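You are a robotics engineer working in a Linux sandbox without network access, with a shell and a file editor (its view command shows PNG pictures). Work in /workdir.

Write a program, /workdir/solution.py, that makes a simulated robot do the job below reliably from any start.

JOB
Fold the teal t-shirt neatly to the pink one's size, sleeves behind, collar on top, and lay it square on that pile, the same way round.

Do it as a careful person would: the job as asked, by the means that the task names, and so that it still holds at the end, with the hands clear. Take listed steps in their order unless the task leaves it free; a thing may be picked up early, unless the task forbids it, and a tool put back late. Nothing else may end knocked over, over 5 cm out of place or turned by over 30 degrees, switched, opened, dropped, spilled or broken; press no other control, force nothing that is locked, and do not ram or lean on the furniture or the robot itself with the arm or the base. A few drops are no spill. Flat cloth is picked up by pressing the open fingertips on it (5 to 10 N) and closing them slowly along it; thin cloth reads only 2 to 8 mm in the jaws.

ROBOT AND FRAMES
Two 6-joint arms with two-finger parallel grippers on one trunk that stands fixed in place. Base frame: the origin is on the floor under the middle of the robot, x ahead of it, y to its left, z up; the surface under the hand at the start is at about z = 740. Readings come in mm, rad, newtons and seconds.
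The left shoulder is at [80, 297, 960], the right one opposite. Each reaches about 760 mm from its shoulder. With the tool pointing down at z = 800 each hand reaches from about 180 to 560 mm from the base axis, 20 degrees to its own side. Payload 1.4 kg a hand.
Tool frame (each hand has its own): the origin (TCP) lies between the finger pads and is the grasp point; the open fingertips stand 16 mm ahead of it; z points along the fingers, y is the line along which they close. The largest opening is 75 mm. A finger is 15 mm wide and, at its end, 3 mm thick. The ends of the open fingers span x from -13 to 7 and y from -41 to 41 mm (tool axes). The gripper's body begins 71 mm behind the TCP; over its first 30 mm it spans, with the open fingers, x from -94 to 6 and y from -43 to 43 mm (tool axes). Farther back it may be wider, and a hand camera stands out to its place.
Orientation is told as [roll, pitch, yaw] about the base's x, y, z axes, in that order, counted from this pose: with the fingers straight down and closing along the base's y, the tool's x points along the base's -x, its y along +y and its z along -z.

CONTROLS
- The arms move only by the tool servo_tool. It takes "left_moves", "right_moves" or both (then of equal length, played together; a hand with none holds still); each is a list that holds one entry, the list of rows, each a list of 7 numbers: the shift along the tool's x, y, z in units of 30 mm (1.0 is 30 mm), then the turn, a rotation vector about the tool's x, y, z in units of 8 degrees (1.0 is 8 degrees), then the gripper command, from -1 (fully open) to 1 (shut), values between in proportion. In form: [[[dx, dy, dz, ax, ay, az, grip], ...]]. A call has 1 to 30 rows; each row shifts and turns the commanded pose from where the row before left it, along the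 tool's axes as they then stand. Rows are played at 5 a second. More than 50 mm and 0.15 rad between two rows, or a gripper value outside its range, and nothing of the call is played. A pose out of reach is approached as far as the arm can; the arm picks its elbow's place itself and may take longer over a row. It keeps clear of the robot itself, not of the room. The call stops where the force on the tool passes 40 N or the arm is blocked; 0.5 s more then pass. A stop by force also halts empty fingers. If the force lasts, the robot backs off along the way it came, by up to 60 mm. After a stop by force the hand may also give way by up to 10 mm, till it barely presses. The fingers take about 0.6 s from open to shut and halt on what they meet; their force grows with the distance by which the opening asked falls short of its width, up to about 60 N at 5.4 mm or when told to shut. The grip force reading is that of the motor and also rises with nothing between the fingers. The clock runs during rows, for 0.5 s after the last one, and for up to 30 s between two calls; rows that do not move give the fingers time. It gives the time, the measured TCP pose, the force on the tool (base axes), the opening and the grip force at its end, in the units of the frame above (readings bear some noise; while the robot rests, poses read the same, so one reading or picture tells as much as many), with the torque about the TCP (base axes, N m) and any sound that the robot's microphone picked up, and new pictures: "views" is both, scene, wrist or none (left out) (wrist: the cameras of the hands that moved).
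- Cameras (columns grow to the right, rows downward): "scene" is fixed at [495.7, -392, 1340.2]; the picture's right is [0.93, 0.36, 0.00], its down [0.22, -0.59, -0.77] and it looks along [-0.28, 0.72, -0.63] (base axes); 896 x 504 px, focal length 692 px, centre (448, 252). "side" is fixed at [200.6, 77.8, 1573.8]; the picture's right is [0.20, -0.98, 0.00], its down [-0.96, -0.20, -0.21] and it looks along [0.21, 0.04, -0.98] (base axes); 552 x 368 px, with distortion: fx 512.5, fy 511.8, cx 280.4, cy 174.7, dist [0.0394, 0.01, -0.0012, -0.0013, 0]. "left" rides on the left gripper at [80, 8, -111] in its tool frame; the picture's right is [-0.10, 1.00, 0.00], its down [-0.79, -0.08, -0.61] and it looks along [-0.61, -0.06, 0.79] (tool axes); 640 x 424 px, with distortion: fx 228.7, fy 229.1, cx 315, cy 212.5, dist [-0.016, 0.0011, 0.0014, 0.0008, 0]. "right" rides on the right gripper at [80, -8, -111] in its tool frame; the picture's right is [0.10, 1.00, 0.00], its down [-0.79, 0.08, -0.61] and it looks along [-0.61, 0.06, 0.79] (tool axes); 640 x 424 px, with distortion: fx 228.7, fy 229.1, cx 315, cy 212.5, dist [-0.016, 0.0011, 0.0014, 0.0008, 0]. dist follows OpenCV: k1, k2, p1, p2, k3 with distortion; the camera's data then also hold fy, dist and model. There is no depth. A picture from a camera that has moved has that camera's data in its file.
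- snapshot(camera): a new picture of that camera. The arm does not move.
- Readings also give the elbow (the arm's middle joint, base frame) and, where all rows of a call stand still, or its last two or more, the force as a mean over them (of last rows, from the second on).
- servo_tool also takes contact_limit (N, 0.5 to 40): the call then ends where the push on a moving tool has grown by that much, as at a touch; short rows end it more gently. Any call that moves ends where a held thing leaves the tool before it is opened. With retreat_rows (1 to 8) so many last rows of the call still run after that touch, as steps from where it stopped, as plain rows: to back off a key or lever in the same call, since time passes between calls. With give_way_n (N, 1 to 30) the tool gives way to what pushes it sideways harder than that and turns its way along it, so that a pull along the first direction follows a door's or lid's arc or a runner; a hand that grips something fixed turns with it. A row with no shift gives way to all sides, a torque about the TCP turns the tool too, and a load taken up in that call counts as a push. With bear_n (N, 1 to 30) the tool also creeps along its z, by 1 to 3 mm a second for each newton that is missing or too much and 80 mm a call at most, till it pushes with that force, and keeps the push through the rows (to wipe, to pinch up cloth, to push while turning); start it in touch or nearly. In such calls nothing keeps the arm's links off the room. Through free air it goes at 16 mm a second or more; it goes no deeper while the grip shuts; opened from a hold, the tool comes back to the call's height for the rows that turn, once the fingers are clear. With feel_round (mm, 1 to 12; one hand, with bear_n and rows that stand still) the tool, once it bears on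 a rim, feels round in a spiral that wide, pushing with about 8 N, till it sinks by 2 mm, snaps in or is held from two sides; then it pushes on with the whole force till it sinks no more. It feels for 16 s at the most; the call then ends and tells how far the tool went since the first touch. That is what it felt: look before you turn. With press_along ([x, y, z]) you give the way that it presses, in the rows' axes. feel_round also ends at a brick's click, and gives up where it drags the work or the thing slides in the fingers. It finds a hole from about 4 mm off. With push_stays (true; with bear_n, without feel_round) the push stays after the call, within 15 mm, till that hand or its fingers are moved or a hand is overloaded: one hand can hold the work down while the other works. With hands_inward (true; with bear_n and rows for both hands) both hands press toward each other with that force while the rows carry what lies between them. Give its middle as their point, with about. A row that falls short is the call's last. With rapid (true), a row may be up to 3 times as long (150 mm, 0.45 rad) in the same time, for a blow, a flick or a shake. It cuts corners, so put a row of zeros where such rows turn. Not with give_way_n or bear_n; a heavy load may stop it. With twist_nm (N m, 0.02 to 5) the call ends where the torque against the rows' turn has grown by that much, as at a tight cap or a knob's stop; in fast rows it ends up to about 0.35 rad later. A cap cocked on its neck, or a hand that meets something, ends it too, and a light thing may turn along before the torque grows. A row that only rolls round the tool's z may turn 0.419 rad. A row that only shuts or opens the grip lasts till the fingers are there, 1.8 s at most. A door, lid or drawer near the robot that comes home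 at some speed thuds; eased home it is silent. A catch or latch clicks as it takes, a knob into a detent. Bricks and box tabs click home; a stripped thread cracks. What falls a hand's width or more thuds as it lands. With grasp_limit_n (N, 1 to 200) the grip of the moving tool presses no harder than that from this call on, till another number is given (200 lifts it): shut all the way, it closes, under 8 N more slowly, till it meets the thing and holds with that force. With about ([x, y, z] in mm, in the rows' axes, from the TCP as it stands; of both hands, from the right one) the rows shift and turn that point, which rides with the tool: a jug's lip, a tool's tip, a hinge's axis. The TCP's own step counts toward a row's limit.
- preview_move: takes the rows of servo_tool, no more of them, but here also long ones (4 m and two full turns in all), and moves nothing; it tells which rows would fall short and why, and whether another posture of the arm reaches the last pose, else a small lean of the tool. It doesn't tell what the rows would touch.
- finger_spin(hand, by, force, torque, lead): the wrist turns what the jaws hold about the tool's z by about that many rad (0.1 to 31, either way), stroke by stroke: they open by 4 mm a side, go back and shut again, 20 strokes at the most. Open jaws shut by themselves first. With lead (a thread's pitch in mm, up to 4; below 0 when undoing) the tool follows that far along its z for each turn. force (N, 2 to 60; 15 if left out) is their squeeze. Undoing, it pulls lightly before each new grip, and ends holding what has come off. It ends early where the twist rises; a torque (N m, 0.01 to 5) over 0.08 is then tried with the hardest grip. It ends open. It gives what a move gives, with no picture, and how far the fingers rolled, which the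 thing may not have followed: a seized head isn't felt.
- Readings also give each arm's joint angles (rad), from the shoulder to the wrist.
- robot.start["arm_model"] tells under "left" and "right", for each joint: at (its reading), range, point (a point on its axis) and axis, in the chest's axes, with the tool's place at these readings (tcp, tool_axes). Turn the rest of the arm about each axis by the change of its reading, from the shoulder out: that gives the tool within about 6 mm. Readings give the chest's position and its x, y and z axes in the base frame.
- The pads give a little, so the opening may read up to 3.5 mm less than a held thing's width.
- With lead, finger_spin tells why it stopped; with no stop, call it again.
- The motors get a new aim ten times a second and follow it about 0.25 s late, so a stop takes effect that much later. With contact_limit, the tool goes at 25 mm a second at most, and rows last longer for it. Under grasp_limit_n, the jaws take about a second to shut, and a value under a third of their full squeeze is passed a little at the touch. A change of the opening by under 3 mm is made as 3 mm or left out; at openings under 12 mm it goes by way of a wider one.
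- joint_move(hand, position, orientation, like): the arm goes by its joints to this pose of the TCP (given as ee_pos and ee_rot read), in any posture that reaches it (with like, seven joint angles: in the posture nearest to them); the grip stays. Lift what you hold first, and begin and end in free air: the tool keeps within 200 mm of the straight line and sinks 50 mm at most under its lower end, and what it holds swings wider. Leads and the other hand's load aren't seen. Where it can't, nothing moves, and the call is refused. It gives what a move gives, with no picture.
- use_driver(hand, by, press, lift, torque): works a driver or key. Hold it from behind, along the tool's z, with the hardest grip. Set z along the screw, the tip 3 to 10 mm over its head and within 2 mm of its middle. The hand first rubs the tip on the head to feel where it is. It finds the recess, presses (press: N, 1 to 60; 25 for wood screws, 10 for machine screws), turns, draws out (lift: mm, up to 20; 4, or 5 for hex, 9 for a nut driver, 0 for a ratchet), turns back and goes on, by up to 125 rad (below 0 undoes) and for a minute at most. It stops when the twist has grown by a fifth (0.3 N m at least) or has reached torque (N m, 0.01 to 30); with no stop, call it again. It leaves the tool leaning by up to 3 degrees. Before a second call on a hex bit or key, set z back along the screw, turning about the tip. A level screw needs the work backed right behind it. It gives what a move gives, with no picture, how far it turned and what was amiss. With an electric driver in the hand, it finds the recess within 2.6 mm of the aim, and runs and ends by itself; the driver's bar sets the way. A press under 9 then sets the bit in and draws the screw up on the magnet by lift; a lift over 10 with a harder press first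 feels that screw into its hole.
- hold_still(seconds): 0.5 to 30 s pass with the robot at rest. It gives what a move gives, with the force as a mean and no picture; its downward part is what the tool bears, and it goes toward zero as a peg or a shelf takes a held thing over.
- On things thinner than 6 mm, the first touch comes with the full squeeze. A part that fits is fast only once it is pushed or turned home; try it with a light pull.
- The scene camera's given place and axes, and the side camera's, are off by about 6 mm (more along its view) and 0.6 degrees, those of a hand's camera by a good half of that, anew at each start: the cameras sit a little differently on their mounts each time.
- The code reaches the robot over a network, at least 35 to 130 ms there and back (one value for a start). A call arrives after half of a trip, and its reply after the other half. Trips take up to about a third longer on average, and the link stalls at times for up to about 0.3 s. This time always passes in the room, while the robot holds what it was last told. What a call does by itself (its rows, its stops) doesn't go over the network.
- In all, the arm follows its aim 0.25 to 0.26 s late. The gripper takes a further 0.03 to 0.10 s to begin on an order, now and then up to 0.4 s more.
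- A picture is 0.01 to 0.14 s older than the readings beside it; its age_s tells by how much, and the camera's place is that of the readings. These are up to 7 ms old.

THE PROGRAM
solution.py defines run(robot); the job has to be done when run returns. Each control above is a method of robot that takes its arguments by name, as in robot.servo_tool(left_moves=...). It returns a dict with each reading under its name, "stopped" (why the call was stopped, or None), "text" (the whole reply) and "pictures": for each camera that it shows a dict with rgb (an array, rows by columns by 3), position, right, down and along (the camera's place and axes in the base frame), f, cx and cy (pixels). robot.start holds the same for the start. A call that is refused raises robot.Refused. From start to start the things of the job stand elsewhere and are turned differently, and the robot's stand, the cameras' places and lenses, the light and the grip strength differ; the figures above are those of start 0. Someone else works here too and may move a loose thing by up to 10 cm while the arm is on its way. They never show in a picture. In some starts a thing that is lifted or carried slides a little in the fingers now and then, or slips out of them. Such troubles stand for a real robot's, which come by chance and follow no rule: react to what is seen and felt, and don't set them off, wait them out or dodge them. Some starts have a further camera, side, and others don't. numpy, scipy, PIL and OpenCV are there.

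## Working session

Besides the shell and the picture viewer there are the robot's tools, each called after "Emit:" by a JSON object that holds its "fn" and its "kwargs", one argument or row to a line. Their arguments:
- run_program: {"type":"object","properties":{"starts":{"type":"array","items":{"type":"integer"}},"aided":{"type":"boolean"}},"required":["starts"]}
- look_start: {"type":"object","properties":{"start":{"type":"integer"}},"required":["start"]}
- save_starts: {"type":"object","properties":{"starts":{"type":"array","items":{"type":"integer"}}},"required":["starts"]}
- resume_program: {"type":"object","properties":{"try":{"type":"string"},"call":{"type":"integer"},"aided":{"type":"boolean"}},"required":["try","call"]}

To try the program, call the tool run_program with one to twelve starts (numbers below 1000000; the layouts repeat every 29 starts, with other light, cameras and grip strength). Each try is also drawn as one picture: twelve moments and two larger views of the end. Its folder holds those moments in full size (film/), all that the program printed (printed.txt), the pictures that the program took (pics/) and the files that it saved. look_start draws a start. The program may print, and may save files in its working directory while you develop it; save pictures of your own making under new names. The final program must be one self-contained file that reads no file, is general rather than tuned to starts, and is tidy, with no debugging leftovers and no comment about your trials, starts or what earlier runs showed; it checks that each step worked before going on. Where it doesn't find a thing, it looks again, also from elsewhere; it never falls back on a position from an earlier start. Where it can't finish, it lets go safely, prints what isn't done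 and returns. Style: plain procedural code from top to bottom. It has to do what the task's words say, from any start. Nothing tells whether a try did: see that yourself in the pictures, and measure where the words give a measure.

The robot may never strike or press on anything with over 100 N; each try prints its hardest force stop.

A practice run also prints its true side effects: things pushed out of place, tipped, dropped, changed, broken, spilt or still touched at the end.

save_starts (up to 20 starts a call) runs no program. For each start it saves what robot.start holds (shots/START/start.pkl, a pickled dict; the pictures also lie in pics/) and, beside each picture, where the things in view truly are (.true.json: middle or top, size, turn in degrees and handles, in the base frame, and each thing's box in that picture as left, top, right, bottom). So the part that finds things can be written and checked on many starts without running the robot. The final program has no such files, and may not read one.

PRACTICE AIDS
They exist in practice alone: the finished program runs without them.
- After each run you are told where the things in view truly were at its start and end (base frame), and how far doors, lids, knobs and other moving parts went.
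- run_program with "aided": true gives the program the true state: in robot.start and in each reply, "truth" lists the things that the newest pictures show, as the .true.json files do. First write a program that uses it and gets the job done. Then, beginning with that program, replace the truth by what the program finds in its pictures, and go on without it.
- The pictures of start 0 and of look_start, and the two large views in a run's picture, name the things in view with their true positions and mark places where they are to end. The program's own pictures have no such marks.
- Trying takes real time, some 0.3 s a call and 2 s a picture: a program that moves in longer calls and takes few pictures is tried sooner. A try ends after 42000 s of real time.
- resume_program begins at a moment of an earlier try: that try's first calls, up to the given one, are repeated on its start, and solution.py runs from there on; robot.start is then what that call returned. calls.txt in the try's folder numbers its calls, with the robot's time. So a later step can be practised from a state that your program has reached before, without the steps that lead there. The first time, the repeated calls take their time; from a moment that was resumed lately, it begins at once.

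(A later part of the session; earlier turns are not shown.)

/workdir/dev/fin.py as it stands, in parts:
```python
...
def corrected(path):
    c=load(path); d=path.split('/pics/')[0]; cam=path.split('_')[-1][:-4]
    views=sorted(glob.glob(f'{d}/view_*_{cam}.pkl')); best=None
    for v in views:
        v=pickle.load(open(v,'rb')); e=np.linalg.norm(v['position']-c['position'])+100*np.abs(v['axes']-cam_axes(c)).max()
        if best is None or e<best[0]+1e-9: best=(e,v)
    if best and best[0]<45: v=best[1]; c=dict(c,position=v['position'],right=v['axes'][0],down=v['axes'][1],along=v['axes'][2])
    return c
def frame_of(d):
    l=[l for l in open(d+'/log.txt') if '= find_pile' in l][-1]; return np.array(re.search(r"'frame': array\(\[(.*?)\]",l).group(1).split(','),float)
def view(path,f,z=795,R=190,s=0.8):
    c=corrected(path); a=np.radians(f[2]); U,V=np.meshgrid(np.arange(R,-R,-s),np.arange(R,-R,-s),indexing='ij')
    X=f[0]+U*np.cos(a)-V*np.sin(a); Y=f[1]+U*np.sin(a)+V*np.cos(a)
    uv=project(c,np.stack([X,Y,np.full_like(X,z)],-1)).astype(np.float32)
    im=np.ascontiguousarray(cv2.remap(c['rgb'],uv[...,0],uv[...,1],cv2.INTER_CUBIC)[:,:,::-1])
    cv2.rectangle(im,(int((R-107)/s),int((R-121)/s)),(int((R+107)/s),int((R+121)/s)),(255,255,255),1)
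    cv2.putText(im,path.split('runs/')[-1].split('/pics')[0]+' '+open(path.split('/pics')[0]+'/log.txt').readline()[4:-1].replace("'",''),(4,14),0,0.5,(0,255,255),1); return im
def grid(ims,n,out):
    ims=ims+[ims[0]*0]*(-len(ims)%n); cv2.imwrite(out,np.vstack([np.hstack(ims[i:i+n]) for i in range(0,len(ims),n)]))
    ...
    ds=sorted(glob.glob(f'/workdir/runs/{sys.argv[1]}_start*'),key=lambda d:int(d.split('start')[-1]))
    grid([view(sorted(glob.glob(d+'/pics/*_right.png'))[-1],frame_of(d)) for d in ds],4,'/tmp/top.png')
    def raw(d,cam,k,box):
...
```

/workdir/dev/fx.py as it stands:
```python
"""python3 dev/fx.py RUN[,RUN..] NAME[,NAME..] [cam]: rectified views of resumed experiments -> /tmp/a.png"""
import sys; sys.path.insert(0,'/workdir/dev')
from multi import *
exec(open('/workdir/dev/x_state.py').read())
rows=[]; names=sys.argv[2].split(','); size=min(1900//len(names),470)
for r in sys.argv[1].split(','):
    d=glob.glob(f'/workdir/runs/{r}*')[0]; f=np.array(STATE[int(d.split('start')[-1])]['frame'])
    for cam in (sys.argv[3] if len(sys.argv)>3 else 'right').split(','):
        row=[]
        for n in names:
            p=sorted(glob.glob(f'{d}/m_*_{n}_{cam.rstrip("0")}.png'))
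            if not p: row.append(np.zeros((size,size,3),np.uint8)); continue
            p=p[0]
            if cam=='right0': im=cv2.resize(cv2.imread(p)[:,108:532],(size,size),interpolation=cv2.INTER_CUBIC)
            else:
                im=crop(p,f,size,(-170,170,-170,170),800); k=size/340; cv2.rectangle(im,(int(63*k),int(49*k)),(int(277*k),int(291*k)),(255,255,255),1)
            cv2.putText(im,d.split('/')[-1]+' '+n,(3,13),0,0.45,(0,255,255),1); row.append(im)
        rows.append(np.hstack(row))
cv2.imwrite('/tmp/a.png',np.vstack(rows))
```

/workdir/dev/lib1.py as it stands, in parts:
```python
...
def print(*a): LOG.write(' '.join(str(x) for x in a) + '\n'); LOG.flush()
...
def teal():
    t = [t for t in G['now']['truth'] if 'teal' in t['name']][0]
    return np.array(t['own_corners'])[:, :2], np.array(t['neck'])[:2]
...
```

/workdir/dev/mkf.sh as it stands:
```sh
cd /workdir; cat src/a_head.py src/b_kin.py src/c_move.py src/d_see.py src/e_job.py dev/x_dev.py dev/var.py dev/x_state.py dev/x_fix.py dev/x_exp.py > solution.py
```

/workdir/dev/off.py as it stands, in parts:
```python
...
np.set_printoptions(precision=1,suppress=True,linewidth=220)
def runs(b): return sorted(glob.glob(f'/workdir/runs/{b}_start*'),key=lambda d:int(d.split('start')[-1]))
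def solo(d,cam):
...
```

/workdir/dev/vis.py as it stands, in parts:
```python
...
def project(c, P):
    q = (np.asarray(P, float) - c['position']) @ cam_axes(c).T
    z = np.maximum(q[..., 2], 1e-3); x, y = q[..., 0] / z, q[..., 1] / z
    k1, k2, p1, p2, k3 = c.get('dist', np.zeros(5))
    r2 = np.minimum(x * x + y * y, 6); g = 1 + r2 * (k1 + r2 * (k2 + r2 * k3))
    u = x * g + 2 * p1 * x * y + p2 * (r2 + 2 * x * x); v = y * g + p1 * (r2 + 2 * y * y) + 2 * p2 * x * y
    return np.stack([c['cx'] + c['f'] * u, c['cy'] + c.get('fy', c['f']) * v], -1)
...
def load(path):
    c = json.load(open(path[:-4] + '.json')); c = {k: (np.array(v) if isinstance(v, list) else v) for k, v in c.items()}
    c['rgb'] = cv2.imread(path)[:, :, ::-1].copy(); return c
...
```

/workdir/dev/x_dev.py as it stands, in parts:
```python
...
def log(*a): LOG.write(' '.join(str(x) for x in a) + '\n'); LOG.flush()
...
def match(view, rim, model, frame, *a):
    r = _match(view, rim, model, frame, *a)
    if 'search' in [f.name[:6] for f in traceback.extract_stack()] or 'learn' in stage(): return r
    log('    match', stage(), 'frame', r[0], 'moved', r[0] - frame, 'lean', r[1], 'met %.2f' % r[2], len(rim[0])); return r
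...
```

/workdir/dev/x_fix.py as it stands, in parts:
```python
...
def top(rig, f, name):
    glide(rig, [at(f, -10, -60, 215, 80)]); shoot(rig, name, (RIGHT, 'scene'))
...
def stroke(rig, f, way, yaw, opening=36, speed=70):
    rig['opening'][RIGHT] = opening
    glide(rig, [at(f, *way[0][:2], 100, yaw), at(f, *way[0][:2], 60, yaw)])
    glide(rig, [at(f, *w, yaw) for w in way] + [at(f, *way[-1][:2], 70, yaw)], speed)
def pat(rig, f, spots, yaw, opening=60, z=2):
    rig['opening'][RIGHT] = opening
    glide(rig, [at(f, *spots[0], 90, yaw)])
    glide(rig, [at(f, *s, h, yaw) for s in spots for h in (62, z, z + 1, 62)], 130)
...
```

Emit:
{"fn": "resume_program", "kwargs": {
  "try": "020_start38",
  "call": 92
}}

```text
start 38: the program ran to its end; ended at 202 s after 46 calls; force stops 0; side effects: none; picture: runs/027_start38/film.png
truly, at the start (base frame, mm): teal t-shirt middle [485.0, 134.0, 742.0], its own corners (two of the hem, then the upper outer ends) [[212.0, 296.0, 742.0], [240.0, -68.0, 743.0], [632.0, -130.0, 743.0], [591.0, 417.0, 743.0]], the middle of its top edge [708.0, 150.0, 742.0], 100% lying open; folded pink t-shirt middle [391.0, -295.0, 771.0], turned -102.0 degrees; folded grey t-shirt middle [389.0, -296.0, 750.0], turned -105.0 degrees
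truly, at the end (base frame, mm): teal t-shirt middle [394.0, -301.0, 794.0], its own corners (two of the hem, then the upper outer ends) [[514.0, -265.0, 783.0], [486.0, -338.0, 783.0], [395.0, -268.0, 782.0], [422.0, -326.0, 799.0]], the middle of its top edge [507.0, -330.0, 784.0], 28% lying open; folded pink t-shirt middle [391.0, -295.0, 771.0], turned -102.0 degrees; folded grey t-shirt middle [389.0, -296.0, 750.0], turned -105.0 degrees; white card box inner wall middle [363.0, -488.0, 741.0], turned to 0.0 degrees (shut 90.0, open 0.0); white card box wall top middle [363.0, -510.0, 741.0], turned to 0.0 degrees (shut 90.0, open 0.0); white card box front wall middle [363.0, -533.0, 741.0], turned to -0.0 degrees (shut 90.0, open 0.0); white card box left front ear middle [463.0, -532.0, 741.0], turned to 0.0 degrees (shut 90.0, open 0.0); white card box right front ear middle [263.0, -532.0, 741.0], turned to 0.0 degrees (shut 90.0, open 0.0); brown heat tape middle [533.0, -520.0, 748.0], turned -90.0 degrees; white card box middle [363.0, -623.0, 741.0], turned -180.0 degrees; white card box left side middle [464.0, -623.0, 741.0], turned to 0.0 degrees (shut 90.0, open 0.0); white card box right side middle [262.0, -623.0, 741.0], turned to 0.0 degrees (shut 90.0, open 0.0); blue tin middle [533.0, -610.0, 748.0], turned -90.0 degrees
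truly, parts that move: white card box inner wall turns from 90 (shut) to 0 (open) degrees: 0 at the start, 0 to 0 on the way, 0 at the end; white card box wall top turns from 90 (shut) to 0 (open) degrees: 0 at the start, 0 to 0 on the way, 0 at the end; white card box front wall turns from 90 (shut) to 0 (open) degrees: -0 at the start, -0 to -0 on the way, -0 at the end; white card box left front ear turns from 90 (shut) to 0 (open) degrees: 0 at the start, 0 to 0 on the way, 0 at the end; white card box right front ear turns from 90 (shut) to 0 (open) degrees: 0 at the start, 0 to 0 on the way, 0 at the end; white card box left side turns from 90 (shut) to 0 (open) degrees: 0 at the start, 0 to 0 on the way, 0 at the end; white card box right side turns from 90 (shut) to 0 (open) degrees: 0 at the start, 0 to 0 on the way, 0 at the end; white card box back wall turns from 90 (shut) to 0 (open) degrees: -0 at the start, -0 to -0 on the way, -0 at the end
```

```bash
cd /workdir; python3 dev/hm.py 026,027 a,b; cp /tmp/a.png /tmp/b.png; python3 dev/fx.py 026,027 s,a,b scene; python3 -c "
import cv2,numpy as np
a=cv2.imread('/tmp/a.png');b=cv2.imread('/tmp/b.png');a=np.hstack([a[:470],a[470:]]);a=cv2.resize(a,(b.shape[1],a.shape[0]*b.shape[1]//a.shape[1]),interpolation=cv2.INTER_AREA);cv2.imwrite('/tmp/a.png',np.vstack([b,a]))"; grep nudge runs/026*/log.txt | cut -c1-120
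```

```text
  6 nudge                      t=166.9 r [ 263.9 -237.6  838.4] [  0.   1. -16.] F [ 0. -1.  1.] w 30.0 0.1 
  7 nudge                      t=168.3 r [ 264.9 -238.7  788.4] [  1.   1. -16.] F [-1. -1.  2.] w 30.0 0.0 
  8 nudge                      t=169.7 r [ 256.1 -233.2  786.8] [  1.   1. -16.] F [ 4. -1.  1.] w 30.0 0.4 
  9 nudge                      t=171.0 r [ 241.  -233.4  847.4] [ -0.   3. -16.] F [ 0. -1. -1.] w 30.0 0.0 
 17 nudge                      t=185.9 r [ 404.6 -423.8  842. ] [ 1.  0. -6.] F [-1.  0.  1.] w 30.0 0.0 
 18 nudge                      t=187.5 r [ 402.5 -423.   787.7] [ 1.  1. -6.] F [-1.  0.  1.] w 30.0 0.2 
 19 nudge                      t=188.7 r [ 408.9 -426.7  785.7] [ 1.  1. -6.] F [-2.  2.  0.] w 30.0 0.0 
 20 nudge                      t=190.1 r [ 415.3 -429.3  844.7] [ 1.  1. -6.] F [ 0. -0. -0.] w 30.0 0.1 
```

View /tmp/a.png

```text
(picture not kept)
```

```bash
cd /workdir; cat > dev/x_exp.py <<'E'
def experiment(rig, f):
    stroke(rig, f, [(-15, -135, 10), (-50, -122, 8), (-90, -112, 8), (-125, -108, 10)], 20, 8)
    top(rig, f, 'a')
    stroke(rig, f, [(-55, -88, 34), (-85, -88, 30), (-125, -90, 28)], 30, 30)
    top(rig, f, 'b')
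    pat(rig, f, [(-98, -85)], 30, 30)
    top(rig, f, 'c')
E
sed -i 's/at(f, -10, -30, 215, 80)/at(f, -10, -60, 215, 80)/' dev/x_fix.py
bash dev/mkf.sh; cd /tmp/dry/a; python3 /workdir/dev/dry3.py 38; python3 /workdir/dev/dry3.py 34
```

```text
38 time 25
34 stroke                       rows 18 gap 483@17 margin {'r': 0.48} body {'r': -10} wall 337 lean {'r': 1} <<<
34 stroke                       rows 11 gap 482@10 margin {'r': 0.49} body {'r': -7} wall 337 lean {'r': 1} <<<
34 time 25
```

Emit:
{"fn": "resume_program", "kwargs": {
  "try": "020_start38",
  "call": 92
}}

```text
start 38: the program ran to its end; ended at 178 s after 16 calls; force stops 0; side effects: none; picture: runs/028_start38/film.png
truly, at the start (base frame, mm): teal t-shirt middle [485.0, 134.0, 742.0], its own corners (two of the hem, then the upper outer ends) [[212.0, 296.0, 742.0], [240.0, -68.0, 743.0], [632.0, -130.0, 743.0], [591.0, 417.0, 743.0]], the middle of its top edge [708.0, 150.0, 742.0], 100% lying open; folded pink t-shirt middle [391.0, -295.0, 771.0], turned -102.0 degrees; folded grey t-shirt middle [389.0, -296.0, 750.0], turned -105.0 degrees
truly, at the end (base frame, mm): teal t-shirt middle [391.0, -300.0, 795.0], its own corners (two of the hem, then the upper outer ends) [[514.0, -266.0, 783.0], [481.0, -342.0, 783.0], [395.0, -268.0, 782.0], [419.0, -326.0, 799.0]], the middle of its top edge [500.0, -336.0, 787.0], 27% lying open; folded pink t-shirt middle [391.0, -295.0, 771.0], turned -102.0 degrees; folded grey t-shirt middle [389.0, -296.0, 750.0], turned -105.0 degrees; white card box inner wall middle [363.0, -488.0, 741.0], turned to 0.0 degrees (shut 90.0, open 0.0); white card box wall top middle [363.0, -510.0, 741.0], turned to 0.0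 degrees (shut 90.0, open 0.0); white card box front wall middle [363.0, -533.0, 741.0], turned to -0.0 degrees (shut 90.0, open 0.0); white card box left front ear middle [463.0, -532.0, 741.0], turned to 0.0 degrees (shut 90.0, open 0.0); white card box right front ear middle [263.0, -532.0, 741.0], turned to 0.0 degrees (shut 90.0, open 0.0); brown heat tape middle [533.0, -520.0, 748.0], turned -90.0 degrees; white card box middle [363.0, -623.0, 741.0], turned -180.0 degrees; white card box left side middle [464.0, -623.0, 741.0], turned to 0.0 degrees (shut 90.0, open 0.0); white card box right side middle [262.0, -623.0, 741.0], turned to 0.0 degrees (shut 90.0, open 0.0); blue tin middle [533.0, -610.0, 748.0], turned -90.0 degrees
truly, parts that move: white card box inner wall turns from 90 (shut) to 0 (open) degrees: 0 at the start, 0 to 0 on the way, 0 at the end; white card box wall top turns from 90 (shut) to 0 (open) degrees: 0 at the start, 0 to 0 on the way, 0 at the end; white card box front wall turns from 90 (shut) to 0 (open) degrees: -0 at the start, -0 to -0 on the way, -0 at the end; white card box left front ear turns from 90 (shut) to 0 (open) degrees: 0 at the start, 0 to 0 on the way, 0 at the end; white card box right front ear turns from 90 (shut) to 0 (open) degrees: 0 at the start, 0 to 0 on the way, 0 at the end; white card box left side turns from 90 (shut) to 0 (open) degrees: 0 at the start, 0 to 0 on the way, 0 at the end; white card box right side turns from 90 (shut) to 0 (open) degrees: 0 at the start, 0 to 0 on the way, 0 at the end; white card box back wall turns from 90 (shut) to 0 (open) degrees: -0 at the start, -0 to -0 on the way, -0 at the end
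```

```bash
cd /workdir; python3 dev/fx.py 028 a,b,c right,scene
```

```text
(no output)
```

View /tmp/a.png

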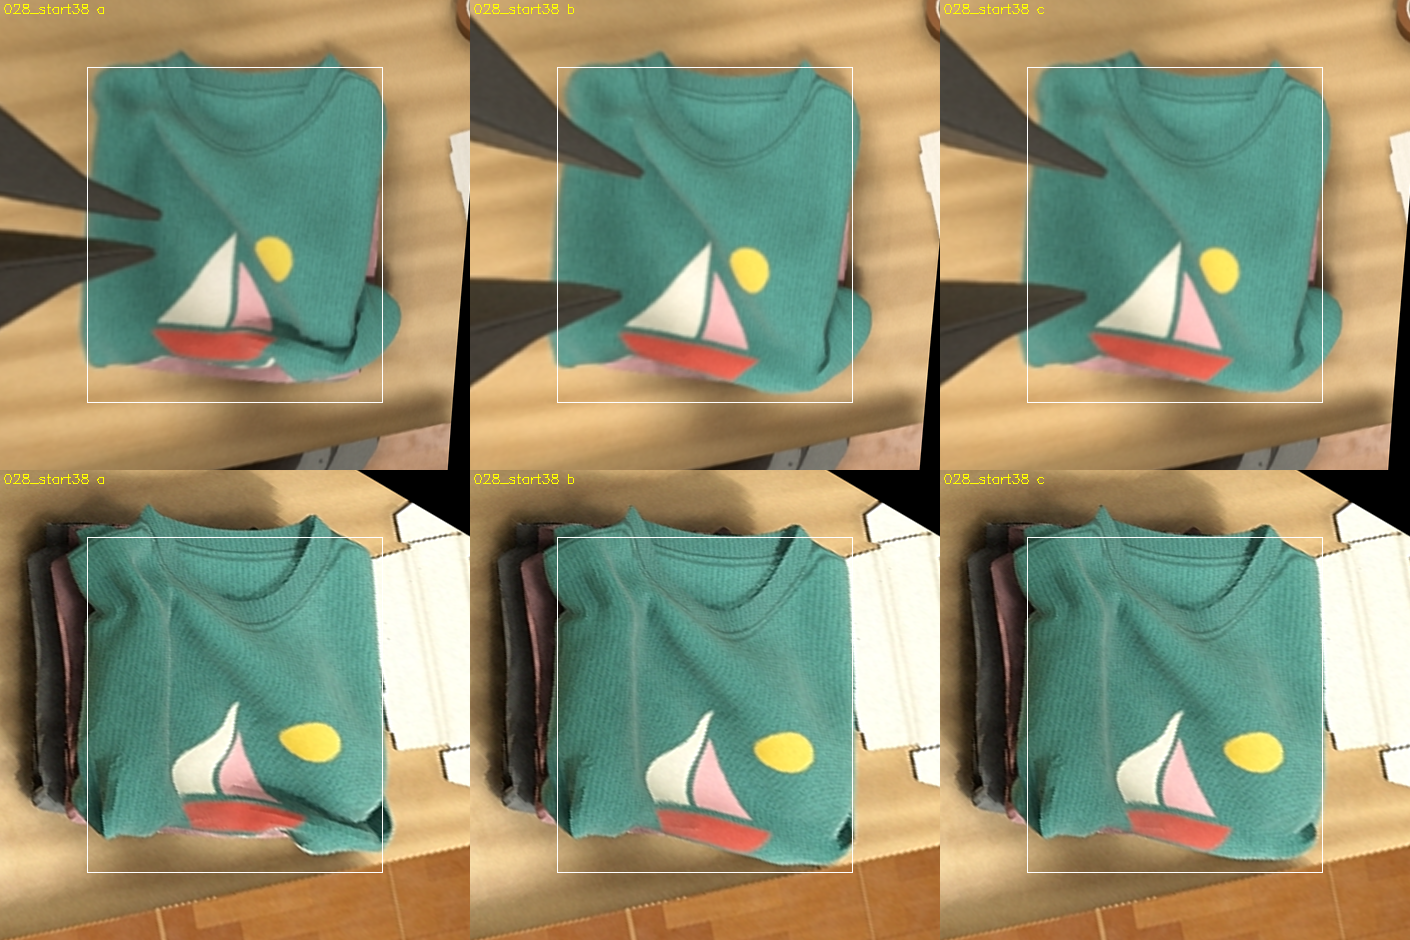

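```bash
cd /workdir; cat > /tmp/g.py <<'E'
import numpy as np, re, glob
from scipy.spatial.transform import Rotation as Rot
k={}
for f in ('base','kin','clear'): exec(open(f'/workdir/dev/{f}.py').read(),k)
D=np.diag([-1.,1,-1])
for d in sorted(glob.glob('/workdir/runs/02[0]_start*')+glob.glob('/workdir/runs/019_start*')):
    t=open(d+'/log.txt').read(); l=[l for l in t.split('\n') if '= calibrate' in l][-1]; e=[np.array(x.split(','),float) for x in re.findall(r"array\(\[(.*?)\]",l)]
    ns={}; exec(open('/workdir/src/a_head.py').read()+open('/workdir/src/b_kin.py').read(),ns); rig=dict(errors=dict(left=e[0],right=e[1]))
    L=[l for l in t.split('\n') if re.match(r' *\d+ lay_on_pile',l)]; best=None
    for a,b in zip(L[:-1],L[1:]):
        if ' l [' in a and ' r [' in b and a.split()[0]==b.split()[0]:
            P={}
            for h,l in (('left',a),('right',b)):
                x=[np.array(s.split(),float) for s in re.findall(r'\[(.*?)\]',l)[:2]]; R=Rot.from_euler('xyz',x[1],degrees=True).as_matrix()@D
                tip=x[0]-ns['misreading'](rig,h,x[0],R)[0]; P[h]=(tip-16*R[:,2],R)
            g=k['arm_gap'](P['left'],P['right']); cam=P['left'][0]+P['left'][1]@[80,8,-111]
            if best is None or g<best[0] or 'blocked' in a: best=(round(g),cam.round(),P['left'][0].round(),'BLOCKED' if 'blocked' in a else '')
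            if 'blocked' in a: print('   ',d,best)
    print(d[-11:],best, [l[:130] for l in t.split('\n') if '!!' in l and 'other' in l][:2])
E
python3 /tmp/g.py
```

```text
019_start18 (50, array([ 241., -221.,  987.]), array([ 298., -346.,  993.]), '') []
019_start21 (41, array([ 212., -175., 1182.]), array([ 274., -297., 1176.]), '') []
019_start24 (40, array([ 167., -274.,  977.]), array([ 231., -395.,  977.]), '') []
019_start26 (19, array([ 156., -309.,  962.]), array([ 254., -405.,  954.]), '') ['   !! right hand out of reach, approached as far as the arm can: row 3 (row 3: the arm would meet the other arm; short by 19.0 mm ']
019_start27 (-99, array([ 313., -109.,  886.]), array([ 364., -196.,  794.]), '') []
019_start28 (48, array([299., -82., 902.]), array([ 356., -178.,  822.]), '') []
019_start34 (11, array([ 139., -292.,  979.]), array([ 200., -414.,  994.]), '') ['   !! left hand out of reach, approached as far as the arm can: row 16 (row 16: the arm would meet the other arm; short by 4.0 mm ']
019_start35 (47, array([236., -87., 898.]), array([ 277., -187.,  814.]), '') []
019_start38 (-99, array([ 240.,  112., 1201.]), array([ 309.,   -5., 1188.]), '') []
019_start44 (52, array([ 168., -251.,  999.]), array([ 219., -378., 1005.]), '') []
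019_start48 (52, array([204., -74., 902.]), array([ 249., -181.,  829.]), '') []
/019_start9 (50, array([271., -81., 894.]), array([ 308., -189.,  817.]), '') []
020_start20 (55, array([ 267., -164.,  903.]), array([ 326., -260.,  825.]), '') []
020_start21 (49, array([ 180., -364.,  983.]), array([ 295., -437., 1000.]), '') []
020_start27 (38, array([314., -84., 963.]), array([ 363., -175.,  873.]), '') []
020_start28 (42, array([290., -66., 976.]), array([ 335., -159.,  886.]), '') []
020_start29 (29, array([ 160., -314.,  989.]), array([ 240., -425.,  994.]), '') []
020_start32 (51, array([ 242., -108.,  909.]), array([ 284., -212.,  829.]), '') []
020_start34 (30, array([222., -93., 960.]), array([ 254., -195.,  874.]), '') []
020_start35 (30, array([242., -91., 902.]), array([ 275., -189.,  811.]), '') []
020_start38 (39, array([277., -70., 980.]), array([ 304., -166.,  886.]), '') []
020_start43 (44, array([ 184., -320.,  993.]), array([ 275., -422., 1005.]), '') []
020_start44 (47, array([216., -73., 979.]), array([ 258., -161.,  883.]), '') []
    /workdir/runs/020_start45 (10, array([ 138., -293.,  997.]), array([ 199., -414., 1016.]), 'BLOCKED')
020_start45 (10, array([ 138., -293.,  997.]), array([ 199., -414., 1016.]), 'BLOCKED') []
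```

```bash
cd /workdir; cat > /tmp/pl.py <<'E'
import sys; sys.path.insert(0,'/workdir/dev')
from fin import *
out=[]
for d in [d for b in sys.argv[1].split(',') for d in sorted(glob.glob(f'/workdir/runs/{b}_start*'))]:
    try: f=frame_of(d)
    except Exception: continue
    a=np.radians(f[2]); want=np.r_[f[:2]-105*np.array([-np.sin(a),np.cos(a)]),1165]
    c=[p for p in sorted(glob.glob(d+'/pics/*_right.png'))[-5:] if np.linalg.norm(load(p)['position']-want)<50]
    if not c: continue
    im=view(c[0],f,z=800,R=150,s=1.0); cc=corrected(c[0]); R=150
    U,V=np.meshgrid(np.arange(R,-R,-1.),np.arange(R,-R,-1.),indexing='ij'); X=f[0]+U*np.cos(a)-V*np.sin(a); Y=f[1]+U*np.sin(a)+V*np.cos(a)
    uv=project(cc,np.stack([X,Y,np.full_like(X,800)],-1)).astype(np.float32); rgb=cv2.remap(cc['rgb'],uv[...,0],uv[...,1],cv2.INTER_LINEAR).astype(np.float32)
    L=np.log(cv2.GaussianBlur(rgb,(0,0),1.5)+6); teal=(L[...,0]-L[...,1]<-0.3)
    g=np.where(teal,L[...,1],0).astype(np.float32); g=cv2.blur(g,(9,1))
    hat=cv2.morphologyEx(g,cv2.MORPH_BLACKHAT,np.ones((25,1)))
    ok=cv2.erode(teal.astype(np.uint8),np.ones((7,13)))>0; hat=hat*ok
    reg=hat[150+20:150+125,150+40:150+110]; cols=reg.max(0); sc=np.percentile(cols,65)
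    o=im[120:,120:].copy(); cv2.putText(o,'%s %.2f'%(d.split('/')[-1].replace('_start',' '),sc),(2,12),0,0.45,(0,255,255),1); out.append((sc,o))
out.sort(key=lambda x:x[0]); grid([o for _,o in out],10,'/tmp/a.png')
E
python3 /tmp/pl.py 016,017,018,019,020
```

```text
(no output)
```

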